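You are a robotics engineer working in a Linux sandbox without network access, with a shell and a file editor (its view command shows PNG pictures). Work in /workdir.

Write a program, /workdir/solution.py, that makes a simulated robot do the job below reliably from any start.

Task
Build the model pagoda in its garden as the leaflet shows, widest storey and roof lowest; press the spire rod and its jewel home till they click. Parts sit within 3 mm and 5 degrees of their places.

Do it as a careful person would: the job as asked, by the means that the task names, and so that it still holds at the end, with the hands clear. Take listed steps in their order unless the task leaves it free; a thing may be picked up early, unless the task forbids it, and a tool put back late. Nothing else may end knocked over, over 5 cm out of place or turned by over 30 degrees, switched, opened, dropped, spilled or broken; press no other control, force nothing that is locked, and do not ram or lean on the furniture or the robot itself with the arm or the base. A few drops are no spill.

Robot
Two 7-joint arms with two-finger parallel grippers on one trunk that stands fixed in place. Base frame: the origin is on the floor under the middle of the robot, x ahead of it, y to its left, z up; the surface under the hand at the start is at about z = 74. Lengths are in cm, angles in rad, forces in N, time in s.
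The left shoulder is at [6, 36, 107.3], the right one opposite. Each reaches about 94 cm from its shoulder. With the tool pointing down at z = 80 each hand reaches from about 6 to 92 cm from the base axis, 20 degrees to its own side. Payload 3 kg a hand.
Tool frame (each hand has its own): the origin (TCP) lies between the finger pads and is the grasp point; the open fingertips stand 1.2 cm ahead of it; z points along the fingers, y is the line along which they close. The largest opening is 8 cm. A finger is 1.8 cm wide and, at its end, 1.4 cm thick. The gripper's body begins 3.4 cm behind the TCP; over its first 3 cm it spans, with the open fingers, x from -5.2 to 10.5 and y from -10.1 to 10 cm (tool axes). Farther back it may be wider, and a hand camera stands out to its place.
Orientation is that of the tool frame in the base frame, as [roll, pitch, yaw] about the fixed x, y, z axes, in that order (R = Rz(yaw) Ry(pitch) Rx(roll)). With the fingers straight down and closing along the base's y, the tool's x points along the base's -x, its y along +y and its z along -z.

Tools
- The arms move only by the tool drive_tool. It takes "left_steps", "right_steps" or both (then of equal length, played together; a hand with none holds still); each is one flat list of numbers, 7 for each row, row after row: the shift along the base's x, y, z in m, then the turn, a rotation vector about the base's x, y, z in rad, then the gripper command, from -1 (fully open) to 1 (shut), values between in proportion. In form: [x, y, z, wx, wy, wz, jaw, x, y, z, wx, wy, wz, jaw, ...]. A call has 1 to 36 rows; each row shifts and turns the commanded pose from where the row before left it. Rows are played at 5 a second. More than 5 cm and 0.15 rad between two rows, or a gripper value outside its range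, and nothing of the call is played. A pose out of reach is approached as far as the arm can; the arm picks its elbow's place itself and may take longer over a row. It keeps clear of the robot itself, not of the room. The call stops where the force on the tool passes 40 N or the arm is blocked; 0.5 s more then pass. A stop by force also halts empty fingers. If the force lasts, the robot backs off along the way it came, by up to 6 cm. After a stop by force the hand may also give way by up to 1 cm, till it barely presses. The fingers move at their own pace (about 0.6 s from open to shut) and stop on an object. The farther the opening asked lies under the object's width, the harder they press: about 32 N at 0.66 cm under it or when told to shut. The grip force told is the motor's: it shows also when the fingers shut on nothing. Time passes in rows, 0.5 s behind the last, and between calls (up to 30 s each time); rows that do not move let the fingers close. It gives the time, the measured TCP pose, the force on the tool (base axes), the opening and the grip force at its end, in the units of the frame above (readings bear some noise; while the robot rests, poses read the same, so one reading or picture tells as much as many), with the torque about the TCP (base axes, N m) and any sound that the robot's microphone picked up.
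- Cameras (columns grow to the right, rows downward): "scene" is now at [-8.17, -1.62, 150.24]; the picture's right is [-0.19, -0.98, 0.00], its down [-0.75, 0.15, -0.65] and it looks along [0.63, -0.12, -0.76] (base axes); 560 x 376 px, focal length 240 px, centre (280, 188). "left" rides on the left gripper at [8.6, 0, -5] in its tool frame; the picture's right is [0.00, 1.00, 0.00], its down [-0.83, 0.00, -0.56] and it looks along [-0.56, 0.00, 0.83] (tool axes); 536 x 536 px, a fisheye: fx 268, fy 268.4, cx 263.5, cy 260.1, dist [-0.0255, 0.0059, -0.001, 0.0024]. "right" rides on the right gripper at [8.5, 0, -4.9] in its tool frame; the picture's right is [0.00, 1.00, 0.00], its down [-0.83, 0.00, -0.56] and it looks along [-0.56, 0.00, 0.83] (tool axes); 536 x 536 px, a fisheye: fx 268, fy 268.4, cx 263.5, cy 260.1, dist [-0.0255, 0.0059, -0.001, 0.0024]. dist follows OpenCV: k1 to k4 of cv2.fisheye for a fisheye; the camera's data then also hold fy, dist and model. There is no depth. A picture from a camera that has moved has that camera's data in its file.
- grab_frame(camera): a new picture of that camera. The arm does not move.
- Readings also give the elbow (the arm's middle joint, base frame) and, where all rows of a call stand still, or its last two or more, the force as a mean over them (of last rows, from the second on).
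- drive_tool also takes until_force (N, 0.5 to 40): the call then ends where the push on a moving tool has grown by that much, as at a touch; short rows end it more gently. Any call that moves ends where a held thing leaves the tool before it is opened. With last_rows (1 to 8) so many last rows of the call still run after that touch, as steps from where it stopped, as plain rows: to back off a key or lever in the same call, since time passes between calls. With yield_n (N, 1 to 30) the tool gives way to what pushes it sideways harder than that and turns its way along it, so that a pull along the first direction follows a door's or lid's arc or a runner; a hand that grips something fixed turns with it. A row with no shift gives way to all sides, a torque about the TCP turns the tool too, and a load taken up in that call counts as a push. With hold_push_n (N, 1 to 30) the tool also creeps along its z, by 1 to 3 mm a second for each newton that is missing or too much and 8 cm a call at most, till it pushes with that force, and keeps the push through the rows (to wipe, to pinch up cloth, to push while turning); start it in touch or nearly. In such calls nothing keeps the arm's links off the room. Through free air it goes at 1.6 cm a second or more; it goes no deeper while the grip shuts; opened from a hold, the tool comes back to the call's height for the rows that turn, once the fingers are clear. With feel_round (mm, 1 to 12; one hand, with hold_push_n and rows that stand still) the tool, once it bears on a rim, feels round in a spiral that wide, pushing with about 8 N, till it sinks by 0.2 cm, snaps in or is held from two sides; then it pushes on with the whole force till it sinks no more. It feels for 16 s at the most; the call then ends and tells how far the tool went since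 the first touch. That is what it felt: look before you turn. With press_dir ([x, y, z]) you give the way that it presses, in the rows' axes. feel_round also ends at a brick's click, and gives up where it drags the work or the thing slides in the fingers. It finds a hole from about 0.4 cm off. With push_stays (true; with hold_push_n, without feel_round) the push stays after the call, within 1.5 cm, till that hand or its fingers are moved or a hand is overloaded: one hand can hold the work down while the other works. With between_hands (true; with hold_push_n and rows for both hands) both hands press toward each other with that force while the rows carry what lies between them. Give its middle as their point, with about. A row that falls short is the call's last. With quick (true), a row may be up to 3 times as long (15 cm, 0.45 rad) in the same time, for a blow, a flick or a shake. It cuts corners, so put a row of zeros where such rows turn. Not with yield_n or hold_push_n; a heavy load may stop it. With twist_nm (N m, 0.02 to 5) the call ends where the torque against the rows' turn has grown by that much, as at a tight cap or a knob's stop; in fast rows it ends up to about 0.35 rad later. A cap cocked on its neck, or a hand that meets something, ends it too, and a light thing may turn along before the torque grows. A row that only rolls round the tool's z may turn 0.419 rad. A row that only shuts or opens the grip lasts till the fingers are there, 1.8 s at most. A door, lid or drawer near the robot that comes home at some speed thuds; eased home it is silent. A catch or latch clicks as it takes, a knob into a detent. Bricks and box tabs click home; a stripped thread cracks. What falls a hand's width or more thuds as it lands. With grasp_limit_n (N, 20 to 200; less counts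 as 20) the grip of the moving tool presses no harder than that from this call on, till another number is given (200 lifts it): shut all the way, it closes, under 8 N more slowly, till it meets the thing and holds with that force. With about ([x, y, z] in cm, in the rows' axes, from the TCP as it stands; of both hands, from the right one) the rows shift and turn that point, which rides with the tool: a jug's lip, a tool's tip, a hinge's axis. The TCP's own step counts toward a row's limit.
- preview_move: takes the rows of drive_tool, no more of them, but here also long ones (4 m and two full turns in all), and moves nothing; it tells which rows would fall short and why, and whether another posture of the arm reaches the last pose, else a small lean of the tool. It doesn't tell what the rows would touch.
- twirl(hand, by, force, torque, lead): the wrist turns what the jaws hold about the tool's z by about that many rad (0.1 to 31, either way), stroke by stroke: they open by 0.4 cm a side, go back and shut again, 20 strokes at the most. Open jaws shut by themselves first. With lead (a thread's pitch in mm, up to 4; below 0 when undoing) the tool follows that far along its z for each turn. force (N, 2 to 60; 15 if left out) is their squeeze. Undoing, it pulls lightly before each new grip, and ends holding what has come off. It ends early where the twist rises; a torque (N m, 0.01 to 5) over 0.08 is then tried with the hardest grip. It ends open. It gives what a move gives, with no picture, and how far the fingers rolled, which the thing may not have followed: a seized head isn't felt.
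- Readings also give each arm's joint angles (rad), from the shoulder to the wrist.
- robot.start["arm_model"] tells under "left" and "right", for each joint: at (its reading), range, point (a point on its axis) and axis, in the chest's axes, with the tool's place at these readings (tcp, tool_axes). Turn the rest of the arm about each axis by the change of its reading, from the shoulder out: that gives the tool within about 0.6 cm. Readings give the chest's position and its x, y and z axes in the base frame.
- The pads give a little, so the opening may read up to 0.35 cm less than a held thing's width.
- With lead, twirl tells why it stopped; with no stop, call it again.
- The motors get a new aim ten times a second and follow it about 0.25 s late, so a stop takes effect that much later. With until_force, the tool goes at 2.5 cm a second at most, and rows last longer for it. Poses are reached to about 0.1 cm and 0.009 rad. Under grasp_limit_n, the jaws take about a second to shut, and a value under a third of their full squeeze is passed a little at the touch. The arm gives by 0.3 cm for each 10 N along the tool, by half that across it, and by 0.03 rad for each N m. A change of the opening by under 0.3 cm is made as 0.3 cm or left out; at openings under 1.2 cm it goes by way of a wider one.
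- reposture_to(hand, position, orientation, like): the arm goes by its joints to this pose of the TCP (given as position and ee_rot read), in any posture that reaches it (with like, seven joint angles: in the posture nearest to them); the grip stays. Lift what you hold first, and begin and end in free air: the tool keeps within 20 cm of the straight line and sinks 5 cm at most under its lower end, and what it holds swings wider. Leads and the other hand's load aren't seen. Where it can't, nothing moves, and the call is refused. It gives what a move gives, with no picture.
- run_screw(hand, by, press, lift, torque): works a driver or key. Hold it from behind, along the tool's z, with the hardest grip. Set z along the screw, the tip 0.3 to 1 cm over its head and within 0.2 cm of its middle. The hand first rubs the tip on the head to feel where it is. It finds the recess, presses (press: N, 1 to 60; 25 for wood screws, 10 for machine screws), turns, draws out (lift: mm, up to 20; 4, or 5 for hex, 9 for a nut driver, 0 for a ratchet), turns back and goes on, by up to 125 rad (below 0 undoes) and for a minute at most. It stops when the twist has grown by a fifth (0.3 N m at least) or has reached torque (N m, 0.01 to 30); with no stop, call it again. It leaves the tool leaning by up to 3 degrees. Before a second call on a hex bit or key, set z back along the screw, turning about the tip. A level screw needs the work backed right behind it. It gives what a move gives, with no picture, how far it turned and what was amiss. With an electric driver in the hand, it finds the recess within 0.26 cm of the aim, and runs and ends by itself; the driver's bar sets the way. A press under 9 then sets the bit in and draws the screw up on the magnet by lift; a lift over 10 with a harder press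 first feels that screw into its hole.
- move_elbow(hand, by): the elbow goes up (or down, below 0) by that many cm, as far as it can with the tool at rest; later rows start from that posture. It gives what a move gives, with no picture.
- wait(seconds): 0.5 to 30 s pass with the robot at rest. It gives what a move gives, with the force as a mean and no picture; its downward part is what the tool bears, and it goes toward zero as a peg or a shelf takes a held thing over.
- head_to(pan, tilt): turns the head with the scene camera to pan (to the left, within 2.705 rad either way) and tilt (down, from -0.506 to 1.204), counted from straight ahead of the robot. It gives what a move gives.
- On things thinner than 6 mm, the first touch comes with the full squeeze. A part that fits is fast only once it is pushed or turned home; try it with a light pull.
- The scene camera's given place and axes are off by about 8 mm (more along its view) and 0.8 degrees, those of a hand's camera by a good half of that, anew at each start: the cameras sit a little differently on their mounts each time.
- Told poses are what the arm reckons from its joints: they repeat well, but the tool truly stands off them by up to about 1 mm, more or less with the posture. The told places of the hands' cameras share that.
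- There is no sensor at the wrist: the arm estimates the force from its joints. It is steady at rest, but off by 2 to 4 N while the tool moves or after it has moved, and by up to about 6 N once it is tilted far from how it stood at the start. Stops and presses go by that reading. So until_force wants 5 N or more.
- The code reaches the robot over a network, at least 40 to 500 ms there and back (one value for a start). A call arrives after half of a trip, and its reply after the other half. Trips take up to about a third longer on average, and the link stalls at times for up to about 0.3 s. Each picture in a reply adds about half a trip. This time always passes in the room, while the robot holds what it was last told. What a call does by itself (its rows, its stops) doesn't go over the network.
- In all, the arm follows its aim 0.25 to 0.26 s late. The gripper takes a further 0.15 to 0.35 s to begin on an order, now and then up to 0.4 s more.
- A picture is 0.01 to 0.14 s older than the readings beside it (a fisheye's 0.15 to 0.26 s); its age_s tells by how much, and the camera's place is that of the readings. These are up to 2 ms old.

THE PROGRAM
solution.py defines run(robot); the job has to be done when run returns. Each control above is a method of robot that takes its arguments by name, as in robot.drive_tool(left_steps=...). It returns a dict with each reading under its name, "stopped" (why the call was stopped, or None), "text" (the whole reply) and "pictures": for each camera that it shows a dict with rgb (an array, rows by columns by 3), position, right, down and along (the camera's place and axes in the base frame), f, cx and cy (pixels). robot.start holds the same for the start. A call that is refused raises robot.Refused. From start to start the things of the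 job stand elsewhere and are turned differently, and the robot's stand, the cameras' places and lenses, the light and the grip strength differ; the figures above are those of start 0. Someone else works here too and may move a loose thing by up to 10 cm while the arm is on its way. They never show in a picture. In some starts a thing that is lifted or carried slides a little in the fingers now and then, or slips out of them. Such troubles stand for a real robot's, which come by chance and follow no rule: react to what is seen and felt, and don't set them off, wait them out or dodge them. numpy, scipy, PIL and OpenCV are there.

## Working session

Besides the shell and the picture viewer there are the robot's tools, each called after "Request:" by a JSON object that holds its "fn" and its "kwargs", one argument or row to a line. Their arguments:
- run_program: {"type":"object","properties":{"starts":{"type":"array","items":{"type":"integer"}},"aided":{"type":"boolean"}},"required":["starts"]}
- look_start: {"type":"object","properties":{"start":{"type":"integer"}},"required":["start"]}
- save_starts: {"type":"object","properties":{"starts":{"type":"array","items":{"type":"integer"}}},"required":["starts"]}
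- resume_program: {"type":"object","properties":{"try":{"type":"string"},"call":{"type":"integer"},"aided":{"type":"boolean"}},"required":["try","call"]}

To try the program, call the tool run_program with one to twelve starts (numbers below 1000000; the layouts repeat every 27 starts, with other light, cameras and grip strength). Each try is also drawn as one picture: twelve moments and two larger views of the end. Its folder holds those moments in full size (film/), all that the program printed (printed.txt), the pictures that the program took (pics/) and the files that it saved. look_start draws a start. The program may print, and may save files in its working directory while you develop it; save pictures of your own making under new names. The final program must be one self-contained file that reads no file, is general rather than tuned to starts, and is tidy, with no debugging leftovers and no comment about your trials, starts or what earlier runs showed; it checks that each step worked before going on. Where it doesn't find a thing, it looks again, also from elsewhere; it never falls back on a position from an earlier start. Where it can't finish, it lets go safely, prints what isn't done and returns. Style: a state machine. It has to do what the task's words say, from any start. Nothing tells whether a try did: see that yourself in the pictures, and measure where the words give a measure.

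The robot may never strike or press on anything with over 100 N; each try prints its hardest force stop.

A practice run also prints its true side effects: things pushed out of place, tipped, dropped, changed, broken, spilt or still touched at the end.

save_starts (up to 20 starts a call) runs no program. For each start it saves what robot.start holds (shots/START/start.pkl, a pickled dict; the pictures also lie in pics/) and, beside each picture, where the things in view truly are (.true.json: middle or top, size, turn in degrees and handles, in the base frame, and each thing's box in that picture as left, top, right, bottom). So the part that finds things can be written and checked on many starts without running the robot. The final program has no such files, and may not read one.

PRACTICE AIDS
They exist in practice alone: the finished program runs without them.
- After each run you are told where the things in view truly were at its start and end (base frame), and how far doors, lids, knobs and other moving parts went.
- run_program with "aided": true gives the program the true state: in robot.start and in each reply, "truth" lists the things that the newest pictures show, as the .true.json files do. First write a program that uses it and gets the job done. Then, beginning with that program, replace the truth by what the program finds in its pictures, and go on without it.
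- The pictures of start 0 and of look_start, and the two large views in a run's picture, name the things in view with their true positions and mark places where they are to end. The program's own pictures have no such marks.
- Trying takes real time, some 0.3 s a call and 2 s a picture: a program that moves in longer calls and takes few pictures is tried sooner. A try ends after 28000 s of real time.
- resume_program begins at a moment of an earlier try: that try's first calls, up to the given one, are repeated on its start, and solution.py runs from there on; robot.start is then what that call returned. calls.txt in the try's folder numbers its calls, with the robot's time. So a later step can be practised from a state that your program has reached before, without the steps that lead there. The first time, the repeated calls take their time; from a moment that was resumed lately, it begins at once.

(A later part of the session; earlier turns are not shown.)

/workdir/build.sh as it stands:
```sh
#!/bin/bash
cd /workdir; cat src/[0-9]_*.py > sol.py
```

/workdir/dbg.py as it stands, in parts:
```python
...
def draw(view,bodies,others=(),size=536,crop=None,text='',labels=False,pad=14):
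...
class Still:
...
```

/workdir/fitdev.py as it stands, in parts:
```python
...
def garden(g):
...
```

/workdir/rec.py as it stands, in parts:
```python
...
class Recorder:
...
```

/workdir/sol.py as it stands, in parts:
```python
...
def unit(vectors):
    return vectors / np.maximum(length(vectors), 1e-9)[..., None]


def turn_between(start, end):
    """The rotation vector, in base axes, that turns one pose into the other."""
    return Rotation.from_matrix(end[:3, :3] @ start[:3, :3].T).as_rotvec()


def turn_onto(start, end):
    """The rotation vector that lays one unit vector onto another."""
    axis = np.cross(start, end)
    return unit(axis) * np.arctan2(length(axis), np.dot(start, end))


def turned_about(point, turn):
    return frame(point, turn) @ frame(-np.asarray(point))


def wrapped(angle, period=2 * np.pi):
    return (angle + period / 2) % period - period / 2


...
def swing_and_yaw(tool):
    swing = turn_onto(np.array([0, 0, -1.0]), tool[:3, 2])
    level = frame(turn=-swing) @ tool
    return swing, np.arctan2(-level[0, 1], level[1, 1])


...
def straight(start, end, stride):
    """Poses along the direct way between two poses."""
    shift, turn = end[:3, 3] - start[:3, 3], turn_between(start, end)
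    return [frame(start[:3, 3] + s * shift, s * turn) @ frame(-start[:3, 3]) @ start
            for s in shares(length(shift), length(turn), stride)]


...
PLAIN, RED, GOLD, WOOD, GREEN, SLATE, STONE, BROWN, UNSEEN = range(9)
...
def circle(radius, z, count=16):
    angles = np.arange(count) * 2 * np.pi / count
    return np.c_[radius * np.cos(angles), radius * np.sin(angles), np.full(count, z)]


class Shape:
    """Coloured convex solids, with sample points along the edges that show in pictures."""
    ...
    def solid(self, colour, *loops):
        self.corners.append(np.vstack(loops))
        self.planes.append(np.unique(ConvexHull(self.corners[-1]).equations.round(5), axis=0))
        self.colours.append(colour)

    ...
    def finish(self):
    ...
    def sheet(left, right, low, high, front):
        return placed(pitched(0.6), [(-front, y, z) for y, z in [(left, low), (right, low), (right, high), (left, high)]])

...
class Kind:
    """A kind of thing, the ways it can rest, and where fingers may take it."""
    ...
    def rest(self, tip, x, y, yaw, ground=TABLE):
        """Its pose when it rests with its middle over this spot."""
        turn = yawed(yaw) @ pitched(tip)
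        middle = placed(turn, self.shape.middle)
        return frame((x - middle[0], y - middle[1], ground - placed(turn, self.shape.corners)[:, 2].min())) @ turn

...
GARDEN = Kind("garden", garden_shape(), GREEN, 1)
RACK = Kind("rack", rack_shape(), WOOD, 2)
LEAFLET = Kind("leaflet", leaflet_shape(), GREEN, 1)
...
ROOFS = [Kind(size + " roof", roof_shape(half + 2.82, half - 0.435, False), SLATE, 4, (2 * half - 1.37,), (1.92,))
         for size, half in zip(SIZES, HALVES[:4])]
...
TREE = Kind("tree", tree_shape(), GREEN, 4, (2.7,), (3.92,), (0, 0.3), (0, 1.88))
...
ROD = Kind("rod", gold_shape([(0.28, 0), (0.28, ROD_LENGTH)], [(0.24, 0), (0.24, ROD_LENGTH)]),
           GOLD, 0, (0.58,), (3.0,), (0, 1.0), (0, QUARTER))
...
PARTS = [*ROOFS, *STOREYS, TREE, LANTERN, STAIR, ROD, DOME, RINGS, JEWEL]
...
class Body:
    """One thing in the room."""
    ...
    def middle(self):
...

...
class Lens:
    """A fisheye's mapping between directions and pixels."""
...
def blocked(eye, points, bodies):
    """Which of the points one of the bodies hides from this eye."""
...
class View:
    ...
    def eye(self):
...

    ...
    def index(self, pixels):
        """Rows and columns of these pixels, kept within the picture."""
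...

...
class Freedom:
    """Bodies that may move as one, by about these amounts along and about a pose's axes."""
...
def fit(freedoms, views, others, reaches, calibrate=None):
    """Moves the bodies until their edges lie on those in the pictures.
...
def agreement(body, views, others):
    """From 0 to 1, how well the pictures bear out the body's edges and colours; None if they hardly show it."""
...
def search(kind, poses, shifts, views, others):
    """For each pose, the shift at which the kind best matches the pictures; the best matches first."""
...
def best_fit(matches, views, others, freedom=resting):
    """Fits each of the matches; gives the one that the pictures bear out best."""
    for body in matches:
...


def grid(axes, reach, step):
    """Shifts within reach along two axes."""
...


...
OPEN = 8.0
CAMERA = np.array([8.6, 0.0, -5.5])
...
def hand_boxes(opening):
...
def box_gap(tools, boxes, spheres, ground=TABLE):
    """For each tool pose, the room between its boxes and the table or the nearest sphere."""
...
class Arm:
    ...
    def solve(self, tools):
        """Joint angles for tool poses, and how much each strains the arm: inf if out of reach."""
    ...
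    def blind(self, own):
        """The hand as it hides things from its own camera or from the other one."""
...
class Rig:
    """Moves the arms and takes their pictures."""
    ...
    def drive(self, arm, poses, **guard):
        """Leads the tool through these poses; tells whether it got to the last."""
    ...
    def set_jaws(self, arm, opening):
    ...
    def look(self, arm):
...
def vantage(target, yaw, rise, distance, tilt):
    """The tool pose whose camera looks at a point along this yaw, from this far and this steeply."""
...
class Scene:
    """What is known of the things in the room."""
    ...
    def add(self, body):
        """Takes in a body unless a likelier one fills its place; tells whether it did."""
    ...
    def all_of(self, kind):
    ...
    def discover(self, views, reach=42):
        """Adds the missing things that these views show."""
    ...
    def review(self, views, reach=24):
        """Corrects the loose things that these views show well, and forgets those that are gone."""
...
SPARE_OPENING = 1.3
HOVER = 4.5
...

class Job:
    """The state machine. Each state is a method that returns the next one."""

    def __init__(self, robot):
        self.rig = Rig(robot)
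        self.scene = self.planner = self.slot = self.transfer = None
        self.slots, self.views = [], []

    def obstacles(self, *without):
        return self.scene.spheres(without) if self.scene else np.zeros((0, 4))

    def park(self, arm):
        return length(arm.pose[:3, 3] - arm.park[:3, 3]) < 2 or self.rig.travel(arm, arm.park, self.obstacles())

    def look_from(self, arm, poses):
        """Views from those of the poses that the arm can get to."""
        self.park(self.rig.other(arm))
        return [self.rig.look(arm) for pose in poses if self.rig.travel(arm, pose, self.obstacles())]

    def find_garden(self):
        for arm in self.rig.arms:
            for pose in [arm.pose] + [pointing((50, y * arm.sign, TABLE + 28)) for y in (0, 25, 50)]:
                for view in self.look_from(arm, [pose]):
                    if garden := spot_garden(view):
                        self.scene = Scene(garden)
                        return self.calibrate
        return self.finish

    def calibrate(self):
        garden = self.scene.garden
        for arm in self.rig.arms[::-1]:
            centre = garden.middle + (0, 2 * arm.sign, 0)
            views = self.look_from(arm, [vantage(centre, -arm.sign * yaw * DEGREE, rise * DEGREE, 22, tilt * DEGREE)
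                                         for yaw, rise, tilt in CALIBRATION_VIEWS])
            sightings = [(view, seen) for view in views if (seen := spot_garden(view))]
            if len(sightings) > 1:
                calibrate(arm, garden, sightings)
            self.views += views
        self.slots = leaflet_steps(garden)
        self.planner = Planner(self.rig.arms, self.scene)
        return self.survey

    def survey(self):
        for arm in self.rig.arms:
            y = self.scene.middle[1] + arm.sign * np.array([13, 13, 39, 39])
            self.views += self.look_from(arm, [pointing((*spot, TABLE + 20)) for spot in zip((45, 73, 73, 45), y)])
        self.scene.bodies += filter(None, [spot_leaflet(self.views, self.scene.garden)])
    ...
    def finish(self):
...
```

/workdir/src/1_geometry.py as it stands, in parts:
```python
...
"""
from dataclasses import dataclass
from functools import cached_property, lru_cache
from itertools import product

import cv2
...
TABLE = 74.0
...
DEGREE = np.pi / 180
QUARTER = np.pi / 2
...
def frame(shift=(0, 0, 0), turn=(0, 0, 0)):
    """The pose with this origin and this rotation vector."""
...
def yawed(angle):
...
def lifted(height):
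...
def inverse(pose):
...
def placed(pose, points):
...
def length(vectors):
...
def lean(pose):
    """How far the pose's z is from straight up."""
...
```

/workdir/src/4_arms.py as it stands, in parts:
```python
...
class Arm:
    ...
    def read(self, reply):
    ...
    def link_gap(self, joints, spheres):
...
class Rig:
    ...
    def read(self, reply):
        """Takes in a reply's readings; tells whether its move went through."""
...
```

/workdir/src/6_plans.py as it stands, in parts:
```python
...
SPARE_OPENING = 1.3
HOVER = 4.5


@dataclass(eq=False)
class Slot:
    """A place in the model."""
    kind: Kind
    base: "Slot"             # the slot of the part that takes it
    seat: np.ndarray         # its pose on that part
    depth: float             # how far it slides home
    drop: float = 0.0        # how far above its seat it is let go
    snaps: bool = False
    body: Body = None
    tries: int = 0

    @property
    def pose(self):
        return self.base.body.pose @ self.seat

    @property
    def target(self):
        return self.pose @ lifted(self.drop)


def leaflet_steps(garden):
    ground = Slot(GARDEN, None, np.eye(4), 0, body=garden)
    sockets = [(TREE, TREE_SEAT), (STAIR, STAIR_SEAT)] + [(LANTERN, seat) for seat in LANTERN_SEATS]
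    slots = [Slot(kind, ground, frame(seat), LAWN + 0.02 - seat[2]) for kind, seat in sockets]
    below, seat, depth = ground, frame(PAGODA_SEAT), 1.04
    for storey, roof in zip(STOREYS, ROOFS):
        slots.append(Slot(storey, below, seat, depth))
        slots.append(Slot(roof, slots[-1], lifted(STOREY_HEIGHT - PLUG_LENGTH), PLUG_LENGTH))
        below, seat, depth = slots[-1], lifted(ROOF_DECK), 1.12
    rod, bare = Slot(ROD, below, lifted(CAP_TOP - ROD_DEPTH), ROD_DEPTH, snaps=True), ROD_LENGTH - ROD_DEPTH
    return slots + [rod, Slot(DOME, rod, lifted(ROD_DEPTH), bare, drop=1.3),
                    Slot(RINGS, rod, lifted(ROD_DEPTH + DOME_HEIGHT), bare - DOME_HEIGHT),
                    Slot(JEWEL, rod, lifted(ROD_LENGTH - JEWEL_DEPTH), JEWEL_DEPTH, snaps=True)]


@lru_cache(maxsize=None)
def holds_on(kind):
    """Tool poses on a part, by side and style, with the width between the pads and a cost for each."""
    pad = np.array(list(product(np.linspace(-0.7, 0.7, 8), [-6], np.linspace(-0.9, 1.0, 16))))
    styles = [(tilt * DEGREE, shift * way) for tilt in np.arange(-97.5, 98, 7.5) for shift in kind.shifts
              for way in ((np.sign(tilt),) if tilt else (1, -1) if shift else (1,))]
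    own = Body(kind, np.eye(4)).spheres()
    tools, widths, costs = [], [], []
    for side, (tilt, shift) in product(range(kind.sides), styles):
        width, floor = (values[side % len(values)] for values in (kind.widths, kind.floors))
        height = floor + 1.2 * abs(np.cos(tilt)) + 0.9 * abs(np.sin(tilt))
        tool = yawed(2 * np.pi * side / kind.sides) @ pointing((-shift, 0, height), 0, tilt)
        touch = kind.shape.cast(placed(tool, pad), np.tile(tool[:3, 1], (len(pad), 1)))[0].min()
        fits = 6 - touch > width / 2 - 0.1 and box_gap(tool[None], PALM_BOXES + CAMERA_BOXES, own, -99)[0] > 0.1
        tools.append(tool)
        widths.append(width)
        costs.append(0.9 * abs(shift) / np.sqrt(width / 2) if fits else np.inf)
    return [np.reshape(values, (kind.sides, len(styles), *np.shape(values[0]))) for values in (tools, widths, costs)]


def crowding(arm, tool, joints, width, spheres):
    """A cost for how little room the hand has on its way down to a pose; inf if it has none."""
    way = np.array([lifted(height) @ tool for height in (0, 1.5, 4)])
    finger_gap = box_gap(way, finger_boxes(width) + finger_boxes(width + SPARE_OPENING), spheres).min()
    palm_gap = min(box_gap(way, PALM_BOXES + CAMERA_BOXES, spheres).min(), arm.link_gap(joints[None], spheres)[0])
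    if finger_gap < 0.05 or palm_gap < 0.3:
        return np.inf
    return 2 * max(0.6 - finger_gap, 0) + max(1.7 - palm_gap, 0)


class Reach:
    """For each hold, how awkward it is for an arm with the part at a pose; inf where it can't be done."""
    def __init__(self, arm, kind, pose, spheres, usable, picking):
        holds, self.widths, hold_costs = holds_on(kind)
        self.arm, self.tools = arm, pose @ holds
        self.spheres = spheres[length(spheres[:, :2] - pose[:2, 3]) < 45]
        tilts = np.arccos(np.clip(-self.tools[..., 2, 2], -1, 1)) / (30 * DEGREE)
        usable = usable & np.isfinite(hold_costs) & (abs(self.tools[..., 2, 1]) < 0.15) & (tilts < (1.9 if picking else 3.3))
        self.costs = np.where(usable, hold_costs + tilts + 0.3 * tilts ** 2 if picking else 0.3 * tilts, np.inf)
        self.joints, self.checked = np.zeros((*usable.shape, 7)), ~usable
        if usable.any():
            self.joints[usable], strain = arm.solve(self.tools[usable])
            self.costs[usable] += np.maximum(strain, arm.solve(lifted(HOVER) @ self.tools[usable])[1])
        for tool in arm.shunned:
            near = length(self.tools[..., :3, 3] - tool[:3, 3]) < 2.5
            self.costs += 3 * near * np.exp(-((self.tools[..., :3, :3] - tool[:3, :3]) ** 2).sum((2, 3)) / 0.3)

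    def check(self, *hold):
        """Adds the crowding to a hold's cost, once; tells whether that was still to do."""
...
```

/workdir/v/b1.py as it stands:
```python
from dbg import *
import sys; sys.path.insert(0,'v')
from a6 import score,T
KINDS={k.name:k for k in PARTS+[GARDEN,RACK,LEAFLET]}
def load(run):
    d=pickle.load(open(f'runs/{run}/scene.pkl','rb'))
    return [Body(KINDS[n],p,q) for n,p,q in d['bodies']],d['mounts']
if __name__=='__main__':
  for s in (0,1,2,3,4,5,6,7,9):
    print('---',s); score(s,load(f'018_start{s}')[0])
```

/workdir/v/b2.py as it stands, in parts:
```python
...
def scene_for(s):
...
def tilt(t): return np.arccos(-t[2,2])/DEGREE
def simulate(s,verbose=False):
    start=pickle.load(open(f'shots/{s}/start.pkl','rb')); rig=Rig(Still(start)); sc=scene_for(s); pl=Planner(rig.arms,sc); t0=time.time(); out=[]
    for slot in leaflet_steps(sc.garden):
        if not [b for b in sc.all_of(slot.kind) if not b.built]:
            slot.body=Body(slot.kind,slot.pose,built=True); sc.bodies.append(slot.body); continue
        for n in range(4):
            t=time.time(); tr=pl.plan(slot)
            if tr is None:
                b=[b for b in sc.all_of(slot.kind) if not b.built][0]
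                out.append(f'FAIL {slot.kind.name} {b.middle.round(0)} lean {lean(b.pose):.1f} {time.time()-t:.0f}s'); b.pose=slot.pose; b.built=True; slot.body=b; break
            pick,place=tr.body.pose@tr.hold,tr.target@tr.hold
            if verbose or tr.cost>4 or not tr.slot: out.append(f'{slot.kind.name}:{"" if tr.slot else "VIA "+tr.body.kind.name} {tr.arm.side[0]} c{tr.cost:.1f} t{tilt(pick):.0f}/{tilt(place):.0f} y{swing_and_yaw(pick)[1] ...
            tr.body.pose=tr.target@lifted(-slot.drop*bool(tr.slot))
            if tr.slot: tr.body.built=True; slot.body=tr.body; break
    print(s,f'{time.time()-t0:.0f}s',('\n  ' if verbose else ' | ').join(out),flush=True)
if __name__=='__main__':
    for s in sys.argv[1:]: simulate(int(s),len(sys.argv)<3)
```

View /workdir/v/a.png

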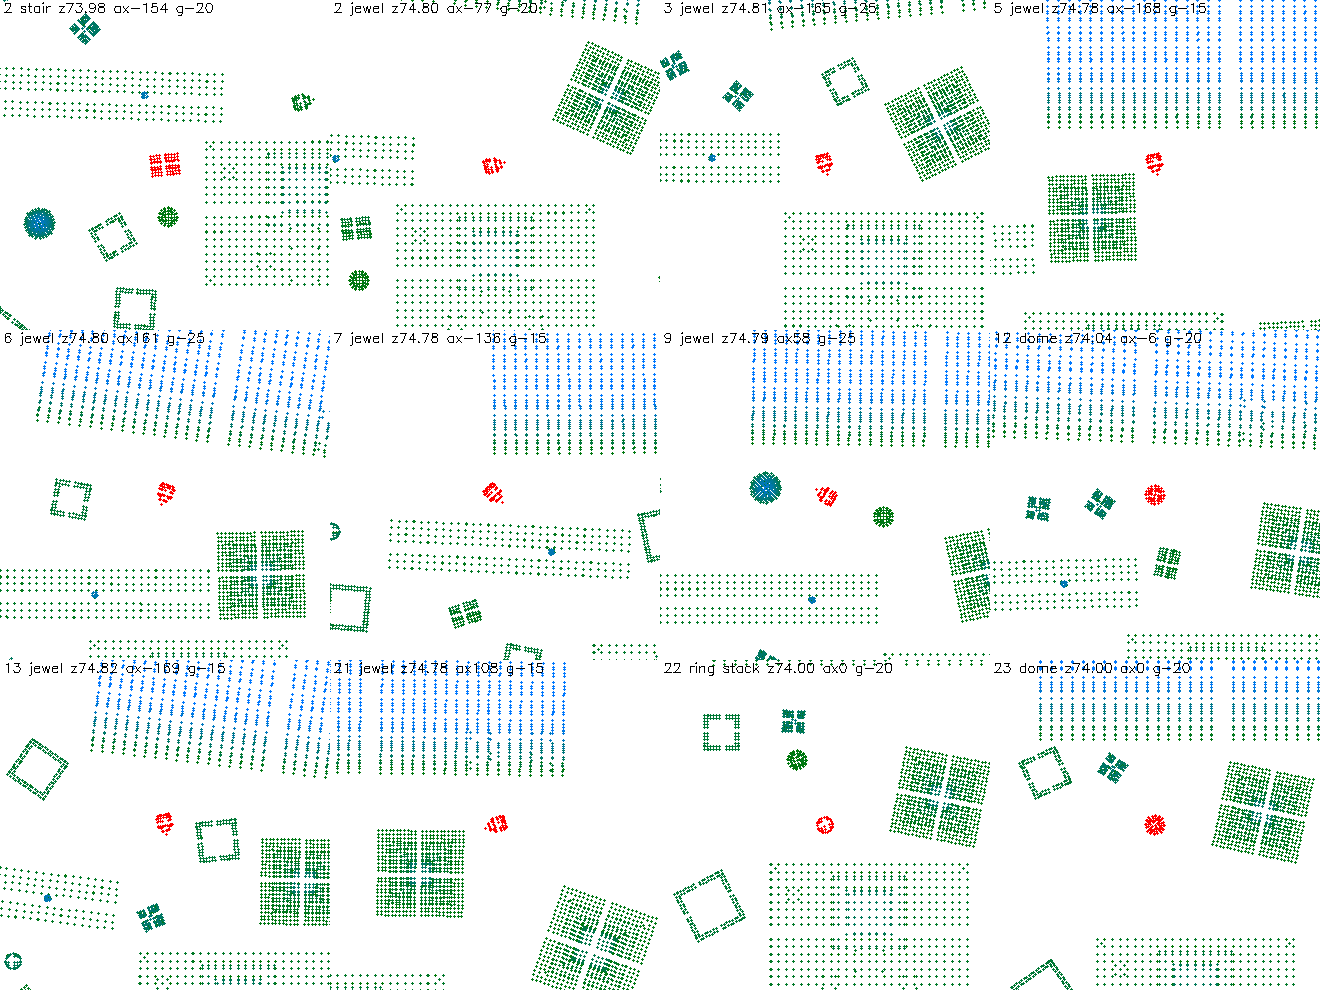

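```bash
cd /workdir && python3 - <<'EOF'
s=open('src/6_plans.py').read()
a=s.index('@dataclass\nclass Transfer')
s=s[:a]+'''@dataclass
class Transfer:
    """One arm takes a body by a hold and puts it down at a pose: in a slot, or else on the table."""
    arm: Arm
    body: Body
    hold: np.ndarray
    width: float
    target: np.ndarray
    slot: Slot
    cost: float


def as_lump(body):
    """The body as it lies, taken for a thing that may be pinched from any side."""
    corners = placed(body.pose, body.shape.corners)
    pose = frame((*body.middle[:2], corners[:, 2].min()))
    shape = Shape()
    shape.solid(UNSEEN, corners - pose[:3, 3])
    widths = 2 * abs(shape.corners[0] @ placed(yawed(QUARTER), circle(1, 0, 24)).T).max(0)
    return Body(Kind("lump", shape.finish(), UNSEEN, 0, tuple(widths), (0.15,), (0, 0.5)), pose)


class Planner:
    """Chooses arm and hold among these bodies, and where to set a part down when one hold won't do."""

    def __init__(self, arms, bodies):
        self.arms, self.bodies = arms, bodies

    def spheres(self, without):
        return np.vstack([body.spheres() for body in self.bodies if body is not without])

    def picks(self, body, pose, kind=None):
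        return [Reach(arm, kind or body.kind, pose, self.spheres(body), True, True) for arm in self.arms]

    def transfer(self, body, picks, target, slot=None):
        """The best way to bring a body to a target, or to a pose that looks the same; None if there is none."""
        kind, best = picks[0].kind, None
        holds, widths, _ = holds_on(kind)
        steps = range(0, kind.sides, kind.sides // (kind.fold or kind.sides)) if lean(target) < 0.5 else [0]
        turned_sides = np.add.outer(steps, range(kind.sides)) % kind.sides
        for pick in picks:
            usable = np.any([np.roll(np.isfinite(pick.costs), step, 0) for step in steps], 0)
            place = Reach(pick.arm, kind, target, self.spheres(body), usable, False)
            while (totals := pick.costs + place.costs[turned_sides]).min() < (best.cost if best else np.inf):
                step, side, style = np.unravel_index(totals.argmin(), totals.shape)
                if not pick.check(side, style) and not place.check(turned_sides[step, side], style):
                    turned = target @ yawed(2 * np.pi * steps[step] / kind.sides)
                    best = Transfer(pick.arm, body, holds[side, style], widths[side, style], turned, slot, totals.min())
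        return best

    def direct(self, body, pose, slot):
        return self.transfer(body, self.picks(body, pose), slot.target, slot)

    def free_spots(self, body, near):
        """Spots on the table with room for this body and a hand: handy ones near a point come first."""
        spheres = self.spheres(body)[::4]
        spots = np.array(list(product(np.arange(38, 72, 2.5), self.bodies[0].middle[1] + np.arange(-40, 41, 2.5))))
        room = np.array([length(spheres[:, :2] - spot).min() for spot in spots]) - body.shape.radius
        costs = length(spots - near[:2]) / 15 + abs(spots[:, 0] - 50) / 10 + np.maximum(8 - room, 0)
        chosen = []
        for spot in spots[room > 2][np.argsort(costs[room > 2])]:
            if len(chosen) < 3 and all(length(spot - other) > 12 for other in [*chosen, body.middle[:2]]):
                chosen.append(spot)
        return chosen

    def moves(self, body):
        """Transfers to free spots: those that leave the body upright first, then those that leave it lying."""
        kind, picks = body.kind, self.picks(body, body.pose)
        tips = [0] * (kind is not ROD) + [tip for tip in kind.tips[1:] if abs(tip - lean(body.pose)) < 0.4]
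        for tip, spot in product(tips, self.free_spots(body, body.middle)):
            yaws = range(0, 360, 45) if tip else range(0, 360, 90) if kind.fold == 1 else (0, 45) if kind.fold else (0,)
            transfers = [self.transfer(body, picks, kind.rest(tip, *spot, yaw * DEGREE)) for yaw in yaws]
            yield from sorted(filter(None, transfers), key=lambda transfer: transfer.cost)

    def pinch_out(self, body):
        """A transfer that moves the body to a free spot as it lies, pinched from whichever side has room."""
        lump = as_lump(body)
        picks, offset = self.picks(body, lump.pose, lump.kind), inverse(lump.pose) @ body.pose
        for spot in self.free_spots(body, body.middle):
            if transfer := self.transfer(body, picks, frame((*spot, TABLE))):
                return replace(transfer, hold=inverse(offset) @ transfer.hold, target=transfer.target @ offset)
        return None

    def fetch(self, body, slot, later, limit=np.inf):
        """A transfer to a spot from which the body can later go into its slot at a cost under the limit."""
        ways = [(first.cost + second.cost, first) for first in islice(self.moves(body), 8)
                if (second := later.direct(body, first.target, slot)) and second.cost < limit]
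        return min(ways, key=lambda way: way[0])[1] if ways else None

    def making_room(self, body):
        """A transfer that clears a neighbour out of the way of a body."""
        skin = body.spheres()[::5, None, :3]
        gaps = {other: length(other.spheres()[::3, :3] - skin).min() for other in self.bodies
                if other.kind in PARTS and other.kind is not ROD and not other.built and other is not body}
        for other in sorted((other for other in gaps if gaps[other] < 9), key=gaps.get):
            for transfer in self.moves(other):
                if length(transfer.target[:2, 3] - body.middle[:2]) > 14:
                    return transfer
        return None

    def choice(self, slot):
        """The loose part that best fills a slot, and its direct transfer if it has one."""
        bodies = sorted((body for body in self.bodies if body.kind is slot.kind and not body.built),
                        key=lambda body: -body.quality)[:slot.kind.count]
        return min(((body, self.direct(body, body.pose, slot)) for body in bodies),
                   key=lambda pair: pair[1].cost if pair[1] else np.inf, default=(None, None))

    def detour(self, body, slot, later):
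        return self.fetch(body, slot, later) or self.pinch_out(body) or self.making_room(body)

    def plan(self, slot):
        """The next transfer towards filling this slot, or None."""
        body, transfer = self.choice(slot)
        return transfer or body and self.detour(body, slot, self)

    def foresee(self, slots):
        """A transfer that fetches a part now which the growing model would cut off; None if there is none."""
        later = Planner(self.arms, list(self.bodies))
        for slot in slots:
            body, transfer = later.choice(slot)
            if body and not slot.foreseen:
                early = (self.detour(body, slot, later) if not transfer
                         else transfer.cost > AWKWARD and self.fetch(body, slot, later, transfer.cost - 1.5))
                if early:
                    return early
            slot.foreseen = True
            later.bodies = [other for other in later.bodies if other is not body] + [Body(slot.kind, slot.pose, built=True)]
        return None
'''
s=s.replace("self.arm, self.tools = arm, pose @ holds","self.arm, self.kind, self.tools = arm, kind, pose @ holds")
s=s.replace("HOVER = 4.5\n","HOVER = 4.5\nAWKWARD = 3.5\n")
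s=s.replace("    tries: int = 0\n","    tries: int = 0\n    foreseen: bool = False\n")
s=s.replace("        return self.base.body.pose @ self.seat\n","        return (self.base.body or self.base).pose @ self.seat\n")
s=s.replace("arm.link_gap(joints[None], spheres)[0])","arm.link_gap(joints[None], spheres)[0] - 1)")
s=s.replace("        fits = 6 - touch > width / 2 - 0.1 and","        fits = OPEN - 1 > width < 12.2 - 2 * touch and")
open('src/6_plans.py','w').write(s)
s=open('src/1_geometry.py').read()
s=s.replace("import dataclass\n","import dataclass, replace\n").replace("import product\n","import islice, product\n")
open('src/1_geometry.py','w').write(s)
s=open('v/b2.py').read()
a=s.index('def simulate'); b=s.index("if __name__")
s=s[:a]+'''def describe(tr):
    pick,place=tr.body.pose@tr.hold,tr.target@tr.hold
    return f'{"" if tr.slot else "VIA "}{tr.body.kind.name} {tr.arm.side[0]} c{tr.cost:.1f} w{tr.width:.1f} t{tilt(pick):.0f}/{tilt(place):.0f} {tr.body.middle[:2].round(0)}'+('' if tr.slot else f'>{tr.target[:2,3].round(0)}')
def simulate(s,verbose=False):
    start=pickle.load(open(f'shots/{s}/start.pkl','rb')); rig=Rig(Still(start)); sc=scene_for(s); pl=Planner(rig.arms,sc.bodies); t0=time.time(); out=[]
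    slots=leaflet_steps(sc.garden)
    for n in range(8):
        tr=pl.foresee(slots)
        if not tr: break
        out.append('early '+describe(tr)); tr.body.pose=tr.target
    out.append(f'({time.time()-t0:.0f}s)')
    for slot in slots:
        if not [b for b in sc.all_of(slot.kind) if not b.built]:
            slot.body=Body(slot.kind,slot.pose,built=True); sc.bodies.append(slot.body); continue
        for n in range(4):
            t=time.time(); tr=pl.plan(slot)
            if tr is None:
                b=[b for b in sc.all_of(slot.kind) if not b.built][0]
                out.append(f'FAIL {slot.kind.name} {b.middle.round(0)} lean {lean(b.pose):.1f} {time.time()-t:.0f}s'); b.pose=slot.pose; b.built=True; slot.body=b; break
            if verbose or tr.cost>4 or not tr.slot: out.append(describe(tr))
            tr.body.pose=tr.target@lifted(-slot.drop*bool(tr.slot))
            if tr.slot: tr.body.built=True; slot.body=tr.body; break
    print(s,f'{time.time()-t0:.0f}s',('\\n  ' if verbose else ' | ').join(out),flush=True)
'''+s[b:]
open('v/b2.py','w').write(s)
EOF
./build.sh; export PYTHONPATH=$PYTHONPATH:. OMP_NUM_THREADS=1 OPENBLAS_NUM_THREADS=1; (timeout 560 python3 v/b2.py 0 2 3 4 5 6 7 8 9 10 11 12 13 > v/b2a.txt 2>&1 &) ; timeout 560 python3 v/b2.py 14 15 16 17 18 19 20 21 22 23 24 25 26 > v/b2b.txt 2>&1; sleep 15; cat v/b2a.txt v/b2b.txt
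```

```text
0 42s early VIA jewel r c1.7 w1.6 t0/0 [ 75. -23.]>[ 52. -35.] | (32s)
2 55s early VIA stair r c0.0 w3.0 t0/0 [65. -5.]>[38.  2.] | early VIA jewel r c2.6 w1.6 t0/0 [ 72. -20.]>[ 42. -45.] | (43s)
3 42s early VIA jewel r c1.6 w1.6 t0/0 [ 73. -18.]>[ 53. -49.] | (32s)
4 18s (9s)
5 41s early VIA jewel r c3.3 w2.1 t22/22 [ 84. -18.]>[ 60. -52.] | (28s)
6 42s early VIA jewel r c2.0 w1.6 t0/0 [ 84. -22.]>[ 50. -51.] | (32s)
7 36s early VIA jewel l c3.3 w2.2 t22/22 [85.  7.]>[50. 21.] | (23s)
8 33s (23s) | jewel l c4.3 w1.6 t8/82 [66. 10.]
9 45s early VIA stair l c1.1 w3.0 t22/22 [87. 13.]>[50. 10.] | early VIA jewel r c3.6 w2.2 t15/15 [85. -7.]>[ 42. -10.] | (36s)
10 34s early VIA ring stack r c0.0 w1.7 t0/0 [ 79. -11.]>[60. 18.] | (26s)
11 30s early VIA lantern r c2.5 w4.7 t8/8 [66.  4.]>[49. -2.] | (21s) | lantern r c4.6 w2.3 t42/45 [48.  0.]
14 33s early VIA stair l c2.2 w2.2 t15/15 [88. 28.]>[50. 12.] | (21s)
15 34s early VIA ring stack r c0.1 w1.7 t0/0 [ 83. -22.]>[ 56. -50.] | (25s)
16 21s (10s)
17 19s (9s)
18 19s (9s)
19 17s (9s)
20 48s early VIA ring stack r c0.0 w1.7 t0/0 [76. -8.]>[60.  5.] | (37s)
21 52s early VIA jewel r c2.5 w2.5 t0/0 [ 85. -32.]>[ 40. -46.] | (39s)
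22 58s early VIA dome r c2.4 w2.1 t8/7 [ 80. -12.]>[ 48. -58.] | early VIA ring stack r c0.0 w1.7 t0/0 [ 72. -15.]>[38.  5.] | (50s)
23 34s early VIA dome r c1.9 w2.1 t0/0 [ 81. -16.]>[48. 10.] | (25s)
24 23s early VIA stair r c2.6 w2.2 t23/22 [85. -6.]>[38.  5.] | (15s)
25 15s (7s)
26 36s early VIA stair l c3.5 w3.7 t30/30 [86. 12.]>[46.  8.] | early VIA ring stack r c0.6 w1.7 t8/8 [ 86. -18.]>[ 63. -38.] | (27s)
```

```bash
cd /workdir && cat v/b2a.txt | tail -2; cat > src/7_fitting.py <<'EOF'
# ---------------------------------------------------------------- bringing a part to its slot

def levelled(pose):
    return turned_about(pose[:3, 3], turn_onto(pose[:3, 2], np.eye(3)[2])) @ pose


def yaw_of(pose):
    return np.arctan2(pose[1, 0] - pose[0, 1], pose[0, 0] + pose[1, 1])


def alike(kind, pose, near):
    """Of the poses in which the kind looks as it does at this one, the nearest to another."""
    yaw = yaw_of(inverse(pose) @ near)
    return pose @ yawed(yaw - wrapped(yaw, 2 * np.pi / kind.fold) if kind.fold else yaw)


def lookouts(observer, builder, slot, bodies, spheres):
    """Poses from which the observer sees how the builder's load meets its slot, the best first."""
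    mouth = placed(slot.pose, (0, 0, slot.depth))
    skin = builder.load.shape.skin
    foot = skin[skin[:, 2] < 0.7]
    foot = placed(builder.load.pose, foot[::1 + len(foot) // 16])
    points = np.vstack([foot, foot - (0, 0, builder.load.pose[2, 3] - mouth[2] - 0.1)])
    screens = [builder.blind(False)] + [body for body in bodies if body not in (builder.load, slot.base.body)]
    sight = unit(placed(builder.pose, CAMERA) - mouth)
    best_rise = 12 if slot.kind in ROOFS else 22
    choices = list(product(range(0, 360, 15), (12, 22, 34), (17, 21, 26), (0, 16, 32)))
    tools = np.array([vantage(mouth, yaw * DEGREE, rise * DEGREE, distance, (56 - rise - upright) * DEGREE)
                      for yaw, rise, distance, upright in choices])
    joints, costs = observer.solve(tools)
    eyes = tools[:, :3, :3] @ CAMERA + tools[:, :3, 3]
    costs += [abs(rise - best_rise) / 15 + distance / 6 + upright / 60 for _, rise, distance, upright in choices]
    costs += 3 * (unit(eyes - mouth) @ sight) ** 2
    weighed = np.zeros(len(tools), bool)
    while np.isfinite(costs.min()):
        i = costs.argmin()
        if weighed[i]:
            costs[i] = np.inf
            yield tools[i]
            continue
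        weighed[i] = True
        gap = min(box_gap(tools[i:i + 1], hand_boxes(OPEN), spheres)[0], observer.link_gap(joints[i:i + 1], spheres)[0] - 1)
        costs[i] += 5 * blocked(eyes[i], points, screens).mean() + max(3 - gap, 0) if gap > 1.5 else np.inf


def in_hand(arm):
    """How a load may sit differently from what is thought."""
    def freedom(body):
        spin = 0.1 * abs(body.pose[:3, 2] @ arm.pose[:3, :3]) * (body.kind is TREE)
        return Freedom([body], arm.pose, (0.2, 0.08, 0.2, *(spin + (0.01, 0.025, 0.01))))
    return freedom


def measure_load(arm, views, others):
    """Finds where the load sits in the hand, allowing for a slip; tells whether it is there."""
    body, tool = arm.load, arm.pose
    others = [other for other in others if other is not body]
    spins = np.arange(-40, 46, 10) * DEGREE if body.kind is TREE else [0]
    match = best_fit([Body(body.kind, body.pose @ yawed(spin)) for spin in spins], views, others, in_hand(arm))
    poses = [turned_about(tool[:3, 3], tool[:3, 1] * turn * DEGREE) @ match.pose for turn in range(-36, 37, 4)]
    slipped = search(body.kind, poses, grid(tool[:3, ::2].T, 1.2, 0.08), views, others)[:2]
    slipped = best_fit(slipped, views, others, in_hand(arm))
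    if slipped.quality > match.quality + 0.05:
        match = slipped
    body.pose, body.quality = match.pose, match.quality
    arm.grip = inverse(tool) @ body.pose
    return body.quality > 0.35


def measure_model(garden, bodies, views):
    """Fits the garden and all that is built on it, as one."""
    built = [body for body in bodies if body.built]
    level = levelled(garden.pose) @ inverse(garden.pose)
    for body in built:
        body.pose = level @ body.pose
    freedom = Freedom(built, frame(built[-1].middle), (0.5, 0.5, 0.2, 0.002, 0.002, 0.03))
    return freedom


def measure_joint(arm, slot, garden, bodies, views, reaches):
    """Fits the load and the model together, then the part that takes the load by itself."""
    load, base = arm.load, slot.base.body
    fit([in_hand(arm)(load), measure_model(garden, bodies, views)], views, bodies, reaches)
    arm.grip = inverse(arm.pose) @ load.pose
    if base is not garden:
        give = 0.01 if base.kind is ROD else 1e-4
        fit([Freedom([base], base.pose, (0.012, 0.012, 0.005, give, give, 0.003))], views[::-1], bodies, reaches[-2:])
EOF
git init -q . 2>/dev/null; git mv 2>/dev/null; mv src/7_states.py src/8_states.py; python3 - <<'EOF'
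s=open('src/8_states.py').read()
s=s.replace("        self.planner = Planner(self.rig.arms, self.scene)\n","")
s=s.replace("self.scene = self.planner = self.slot","self.scene = self.slot")
s=s.replace('''        self.views = []
        return self.finish

''','''        self.views = []
        return self.choose

    def choose(self):
        """Plans the next transfer."""
        slots = [slot for slot in self.slots if not slot.body]
        if not slots or slots[0].tries >= MOST_TRIES:
            return self.finish
        self.slot = slots[0]
        planner = Planner(self.rig.arms, self.scene.bodies)
        self.transfer = not slots[-1].foreseen and planner.foresee(slots) or planner.plan(self.slot)
        return self.approach if self.transfer else self.finish

    def approach(self):
        """Goes over the part and looks whether it still lies as planned."""
        arm, body, hold = self.transfer.arm, self.transfer.body, self.transfer.hold
        planned = body.pose @ hold
        self.park(self.rig.other(arm))
        arm.asked = min(self.transfer.width + SPARE_OPENING, OPEN)
        if not self.rig.travel(arm, lifted(HOVER) @ planned, self.obstacles()):
            return self.retry(planned)
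        views = [self.rig.look(arm)]
        self.scene.review(views)
        self.scene.discover(views, 30)
        if body not in self.scene.bodies:
            return self.retry()
        tool = body.pose @ hold
        if length(tool[:3, 3] - planned[:3, 3]) > 0.8 or length(turn_between(tool, planned)) > 0.2:
            return self.retry()
        return self.grasp

    def retry(self, failed_tool=None):
        if failed_tool is not None:
            self.transfer.arm.shunned.append(failed_tool)
        self.slot.tries += 1
        return self.choose

    def grasp(self):
        """Comes down on the part, shuts the fingers and lifts it."""
        arm, body, hold = self.transfer.arm, self.transfer.body, self.transfer.hold
        tool = body.pose @ hold
        self.rig.drive(arm, straight(arm.aim, lifted(HOVER) @ tool, 1))
        if self.rig.creep(arm, tool):
            self.rig.set_jaws(arm, 0)
            if abs(arm.opening - self.transfer.width + 0.1) < 0.35:
                body.held, arm.load, arm.grip = True, body, inverse(hold)
                self.rise(arm)
                return self.carry
        self.let_go(arm)
        return self.retry(tool)

    def rise(self, arm, height=HOVER):
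        self.rig.drive(arm, straight(arm.aim, lifted(height) @ arm.pose, 1))

    def let_go(self, arm):
        """Opens the fingers and draws the hand up."""
        if arm.load:
            arm.load.held, arm.load = False, None
        self.rig.set_jaws(arm, self.transfer.width + SPARE_OPENING)
        self.rise(arm)

    def carry(self):
        arm, slot = self.transfer.arm, self.transfer.slot
        height = slot.depth - slot.drop + 1.2 if slot else 1.5
        if not self.rig.travel(arm, lifted(height) @ self.transfer.target @ inverse(arm.grip), self.obstacles()):
            return self.finish
        return self.watch if slot else self.set_down

    def set_down(self):
        arm = self.transfer.arm
        self.rig.creep(arm, lifted(-0.05) @ self.transfer.target @ inverse(arm.grip), 0.25, 6)
        self.let_go(arm)
        self.scene.review([self.rig.look(arm)])
        return self.choose

    def watch(self):
        """Brings the other hand's camera beside the slot."""
        arm, slot = self.transfer.arm, self.slot
        observer = self.rig.other(arm)
        hand = np.vstack([arm.spheres(), arm.load.spheres()])
        stroke = [hand + (0, 0, height, 0) for height in (-slot.depth + slot.drop - 1.2, 0, HOVER - 1.2)]
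        spheres = np.vstack([self.obstacles(), *stroke])
        observer.asked = OPEN
        for pose in islice(lookouts(observer, arm, slot, self.scene.bodies, spheres), 40):
            if self.rig.travel(observer, pose, np.vstack([self.obstacles(), arm.load.spheres()])):
                return self.align
        return self.finish

    def look_both(self):
        arm = self.transfer.arm
        return [self.rig.look(arm), self.rig.look(self.rig.other(arm))]

    def over_slot(self, height):
        """The tool pose that holds the load this high over its seat."""
        arm, kind = self.transfer.arm, self.slot.kind
        seat = self.slot.pose
        if kind.fold:
            twist = wrapped(yaw_of(inverse(seat) @ self.scene.garden.pose), QUARTER)
            seat = seat @ yawed(np.clip(twist, -0.004, 0.004))
        return alike(kind, seat, arm.load.pose) @ lifted(height) @ inverse(arm.grip)

    def align(self):
        """Steers the load to just over its slot."""
        arm, slot, scene = self.transfer.arm, self.slot, self.scene
        views = self.look_both()
        fit([measure_model(scene.garden, scene.bodies, views)], views, scene.bodies, (5, 4, 3, 2))
        if not measure_load(arm, views, scene.bodies):
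            return self.finish
        measure_joint(arm, slot, scene.garden, scene.bodies, views, (3, 2, 1.5, 1.5))
        self.steer(arm, self.over_slot(slot.depth + 0.35))
        measure_joint(arm, slot, scene.garden, scene.bodies, self.look_both(), (3, 2, 1.5, 1.5))
        self.steer(arm, self.over_slot(slot.depth + 0.2))
        return self.insert

    def steer(self, arm, goal):
        """Moves to a pose near by as exactly as the arm can."""
        self.rig.creep(arm, goal, 0.4)
        for _ in range(3):
            if length(arm.pose[:2, 3] - goal[:2, 3]) < 0.02 and length(turn_between(arm.pose, goal)) < 0.004:
                break
            self.rig.drive(arm, [goal])

    def gap(self):
        """How far the load still is over its seat."""
        return (inverse(self.slot.pose) @ self.transfer.arm.load.pose)[2, 3]

    def insert(self):
        arm, slot = self.transfer.arm, self.slot
        for dx, dy in PECKS:
            aside = frame((dx, dy, 0))
            if dx or dy:
                self.steer(arm, aside @ self.over_slot(slot.depth + 0.2))
            self.rig.creep(arm, aside @ self.over_slot(slot.drop - 0.15), 0.15, 8)
            if self.gap() < slot.depth - 0.3:
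                return self.press if slot.snaps else self.release
            self.rig.drive(arm, straight(arm.aim, aside @ self.over_slot(slot.depth + 0.2), 0.3))
        return self.finish

    def press(self):
        arm = self.transfer.arm
        if not self.rig.clicked:
            self.rig.creep(arm, self.over_slot(-1.2), 0.1, 30)
        return self.release

    def release(self):
        arm, slot = self.transfer.arm, self.slot
        body = arm.load
        body.pose = alike(body.kind, slot.pose, body.pose)
        self.rig.drive(arm, [arm.pose])
        pose = body.pose = alike(body.kind, slot.pose, body.pose)
        self.let_go(arm)
        body.pose = pose
        self.rig.clicked = False
        return self.verify

    def verify(self):
        """Looks whether the part sits in its slot."""
        arm, slot, scene, body = self.transfer.arm, self.slot, self.scene, self.transfer.body
        views = self.look_both()
        seat = body.pose
        fit([measure_model(scene.garden, scene.bodies, views), Freedom([body], seat, (0.1, 0.1, 0.2, 0.02, 0.02, 0.02))], views, scene.bodies, (4, 3, 2, 1.5))
        body.quality = agreement(body, views, scene.bodies)
        self.miss = inverse(alike(body.kind, slot.pose, body.pose)) @ body.pose
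        body.pose = alike(body.kind, slot.pose, body.pose)
        body.built, slot.body = True, body
        scene.bodies.remove(body)
        scene.bodies.append(body)
        self.park(self.rig.other(arm))
        return self.choose

''')
s=s.replace("\n\n\nclass Job","\nMOST_TRIES = 8\nPECKS = [(0, 0), (0.06, 0), (-0.06, 0), (0, 0.06), (0, -0.06), (0.1, 0.1), (-0.1, -0.1), (0.1, -0.1), (-0.1, 0.1)]\n\n\nclass Job")
s=s.replace("self.scene = Scene(garden)\n","garden.built, self.scene = True, Scene(garden)\n")
open('src/8_states.py','w').write(s)
EOF
./build.sh
cat > devrun.py <<'EOF'
"""dev only: runs the state machine with logs, checkpoints and sheets"""
import pickle,time,os,sys,io,traceback,json
import sol,dbg
from sol import *
from rec import Recorder
KINDS={k.name:k for k in PARTS+[GARDEN,RACK,LEAFLET]}
class P(pickle.Pickler):
    def persistent_id(s,o):
        if isinstance(o,Kind) and o.name in KINDS: return ('kind',o.name)
        if isinstance(o,Lens): return ('lens',o.side)
        if type(o).__name__ in('Recorder','Player','Traced'): return ('robot',0)
        if isinstance(o,View): return ('view',0)
def load_job(path,robot):
    lenses=pickle.load(open(os.path.dirname(path)+'/lenses.pkl','rb'))
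    class U(pickle.Unpickler):
        def persistent_load(s,p):
            if p[0]=='lens':
                l=Lens({**lenses[p[1]],'rgb':np.zeros((536,536,3))}); l.side=p[1]; return l
            return KINDS[p[1]] if p[0]=='kind' else robot if p[0]=='robot' else None
    job,name,n=U(open(path,'rb')).load(); return job,name,n,lenses
def log(*a):
    with open('trace.txt','a') as f: print(*a,file=f)
def f2(v,n=2): return ' '.join(f'{x:.{n}f}' for x in np.ravel(v))
def off(m): return f2(m[:3,3])+' / '+f2(turn_between(np.eye(4),m)/DEGREE,1)
def main(robot,resume=None,stop=None,hook=None):
    robot=Recorder(robot)
    if resume:
        job,name,robot.n,lenses=load_job(resume,robot); state=getattr(job,name)
    else:
        job=Job(robot); state=job.find_garden
        lenses={a.side:{k:v for k,v in robot.start['pictures'][a.side].items() if k!='rgb'} for a in job.rig.arms}
        for a in job.rig.arms: a.lens.side=a.side
    pickle.dump(lenses,open('lenses.pkl','wb'))
    import devhooks; devhooks.install(job,robot,log)
    t0=time.time()
    while state:
        name=state.__name__
        if name not in('find_garden','calibrate','survey'): P(open(f'job_{robot.n}_{name}.pkl','wb')).dump((job,name,robot.n))
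        log(f'[{robot.n}] t{robot.last.get("t",0):.0f} cpu{time.process_time():.0f} {name}',devhooks.describe(job,name))
        if stop and stop(job,name): break
        try: state=(hook and hook(job,name)) or state()
        except Exception:
            log(traceback.format_exc()); print('CRASH',traceback.format_exc()[-400:]); break
    print('built',sum(bool(s.body) for s in job.slots),'tries',''.join(str(min(9,s.tries)) for s in job.slots),f'cpu {time.process_time():.0f} real {time.time()-t0:.0f}')
EOF
cat > devhooks.py <<'EOF'
import sol,dbg,cv2
from sol import *
def f2(v,n=2): return ' '.join(f'{x:.{n}f}' for x in np.ravel(v))
def off(m): return f2(m[:3,3])+' / '+f2(turn_between(np.eye(4),m)/DEGREE,1)
def tilt(t): return np.arccos(-t[2,2])/DEGREE
def describe(job,name):
    tr=job.transfer
    if name=='approach':
        pick,place=tr.body.pose@tr.hold,tr.target@tr.hold
        return f'=== {"" if tr.slot else "VIA "}{tr.body.kind.name} {tr.arm.side[0]} c{tr.cost:.1f} w{tr.width:.1f} t{tilt(pick):.0f}/{tilt(place):.0f} y{swing_and_yaw(pick)[1]/DEGREE:.0f}/{swing_and_yaw(place)[1]/DEGREE:.0f} at {f2(tr.body.middle,1)}'
    if name=='grasp': return f'q{tr.body.quality:.2f} at {f2(tr.body.middle)}'
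    if name=='carry': return f'open {tr.arm.opening}'
    if name=='align':
        o=job.rig.other(tr.arm); d=placed(o.pose,CAMERA)-placed(job.slot.pose,(0,0,job.slot.depth))
        return f'observer az{np.arctan2(d[1],d[0])/DEGREE:.0f} rise{np.arcsin(d[2]/length(d))/DEGREE:.0f} d{length(d):.0f} t{tilt(o.pose):.0f}'
    if name=='choose' and hasattr(job,'miss'):
        m=job.miss; del job.miss; return f'miss {off(m)} q{tr.body.quality:.2f}'
    return ''
def install(job,robot,log):
    def joint(arm,slot,garden,bodies,views,reaches,orig=sol.measure_joint):
        orig(arm,slot,garden,bodies,views,reaches)
        L=arm.load; rel=inverse(alike(L.kind,slot.pose,L.pose))@L.pose
        log(f'   [{robot.n}] joint {off(rel)} grip {off(job.transfer.hold@arm.grip)} q{agreement(L,views,bodies) or 0:.2f} base q{agreement(slot.base.body,views,bodies) or 0:.2f} drift {f2((inverse(views[1].told@views[1].arm.mount)@views[1].pose)[:3,3])} garden {f2(garden.pose[:3,3])}')
        crop=[L,Body(L.kind,slot.pose)]
        dbg.sheet([dbg.draw(v,[L]+[b for b in bodies if b.built],bodies,380,crop,f'{robot.n} {L.kind.name}',pad=22) for v in views],f'j_{robot.n}.png',2)
    sol.measure_joint=joint
    def creep(rig,arm,goal,stride=0.45,force=8,orig=Rig.creep):
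        ok=orig(rig,arm,goal,stride,force); r=robot.last
        if stride<0.3 or not ok:
            rel=off(inverse(alike(arm.load.kind,job.slot.pose,arm.load.pose))@arm.load.pose) if arm.load and job.transfer.slot else 'miss '+f2(arm.pose[:3,3]-goal[:3,3])
            log(f'   [{robot.n}] creep {"ok" if ok else "STOP"} {rel} F {f2(arm.force,1)} T {f2(r[arm.side+"_wrist_torque"])} {r.get("heard") or ""} {"" if ok else str(r["stopped"])[:90]}')
        return ok
    Rig.creep=creep
    def travel(rig,arm,goal,spheres,orig=Rig.travel):
        n=robot.n; ok=orig(rig,arm,goal,spheres)
        if not ok: log(f'   [{robot.n}] travel failed {arm.side} calls {robot.n-n} {f2(goal[:3,3],0)} {robot.last.get("stopped") if robot.n-n>1 else ""}')
        return ok
    Rig.travel=travel
EOF
cat > solution.py <<'EOF'
import sys; sys.path.insert(0,'/workdir')
import devrun
def run(robot): devrun.main(robot,stop=lambda job,name: name=='choose' and job.slots[5].body)
EOF
rm -rf .git; python3 -c "import devrun,devhooks"
```

```text
11 30s early VIA lantern r c2.5 w4.7 t8/8 [66.  4.]>[49. -2.] | (21s) | lantern r c4.6 w2.3 t42/45 [48.  0.]
12 39s early VIA dome r c3.4 w2.1 t15/15 [ 83. -12.]>[50. 12.] | (28s)
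```

Request:
{"fn": "run_program", "kwargs": {
  "starts": [1]
}}

```text
start 1: the program ran to its end; ended at 269 s after 168 calls; force stops 0; side effects: pg steps is still touched; picture: runs/019_start1/film.png
truly, at the start (base frame, cm): widest pagoda storey middle [82.5, -1.6, 75.1], turned 122.0 degrees; widest pagoda roof middle [49.1, -61.0, 75.4], turned 95.0 degrees; wide pagoda storey middle [42.8, 2.3, 75.1], turned 86.0 degrees; wide pagoda roof middle [80.2, -40.6, 75.4], turned -78.0 degrees; middling pagoda storey middle [83.9, 26.4, 75.1], turned -153.0 degrees; middling pagoda roof middle [57.3, -40.1, 75.4], turned 130.0 degrees; narrow pagoda storey middle [43.2, 22.4, 75.1], turned -151.0 degrees; narrow pagoda roof middle [76.1, -60.7, 75.4], turned -113.0 degrees; narrowest pagoda storey middle [55.7, 12.3, 75.1], turned 3.0 degrees; narrowest pagoda roof middle [80.6, -17.5, 76.0], turned 55.0 degrees; model lantern middle [58.5, 25.7, 76.3], turned 95.0 degrees; model lantern middle [80.8, 13.6, 76.3], turned -179.0 degrees; model tree middle [66.7, 3.2, 78.1], turned -35.0 degrees; model stair middle [49.8, 29.0, 75.0], turned -38.0 degrees; spire dome middle [55.8, 2.4, 74.6], turned 68.0 degrees; ring stack middle [63.2, 18.8, 75.7], turned -100.0 degrees
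truly, at the end (base frame, cm): widest pagoda storey middle [82.5, -1.6, 75.1], turned 122.0 degrees; widest pagoda roof middle [49.1, -61.0, 75.4], turned 95.0 degrees; wide pagoda storey middle [42.8, 2.3, 75.1], turned 86.0 degrees; wide pagoda roof middle [80.2, -40.6, 75.4], turned -78.0 degrees; middling pagoda storey middle [83.9, 26.4, 75.1], turned -153.0 degrees; middling pagoda roof middle [57.3, -40.1, 75.4], turned 130.0 degrees; narrow pagoda storey middle [43.2, 22.4, 75.1], turned -151.0 degrees; narrow pagoda roof middle [76.1, -60.7, 75.4], turned -113.0 degrees; narrowest pagoda storey middle [55.7, 12.3, 75.1], turned 3.0 degrees; narrowest pagoda roof middle [80.6, -17.5, 76.0], turned 55.0 degrees; model lantern middle [80.8, 13.6, 76.3], turned -179.0 degrees; model tree middle [64.4, -6.6, 78.8], turned -91.0 degrees; model stair middle [57.1, -14.9, 76.5], turned -90.0 degrees; spire dome middle [55.8, 2.4, 74.6], turned 68.0 degrees; ring stack middle [63.2, 18.8, 75.7], turned -100.0 degrees; spire rod middle [73.6, 3.9, 77.8], turned -92.0 degrees
built 1 tries 000000000000000000 cpu 52 real 380
```

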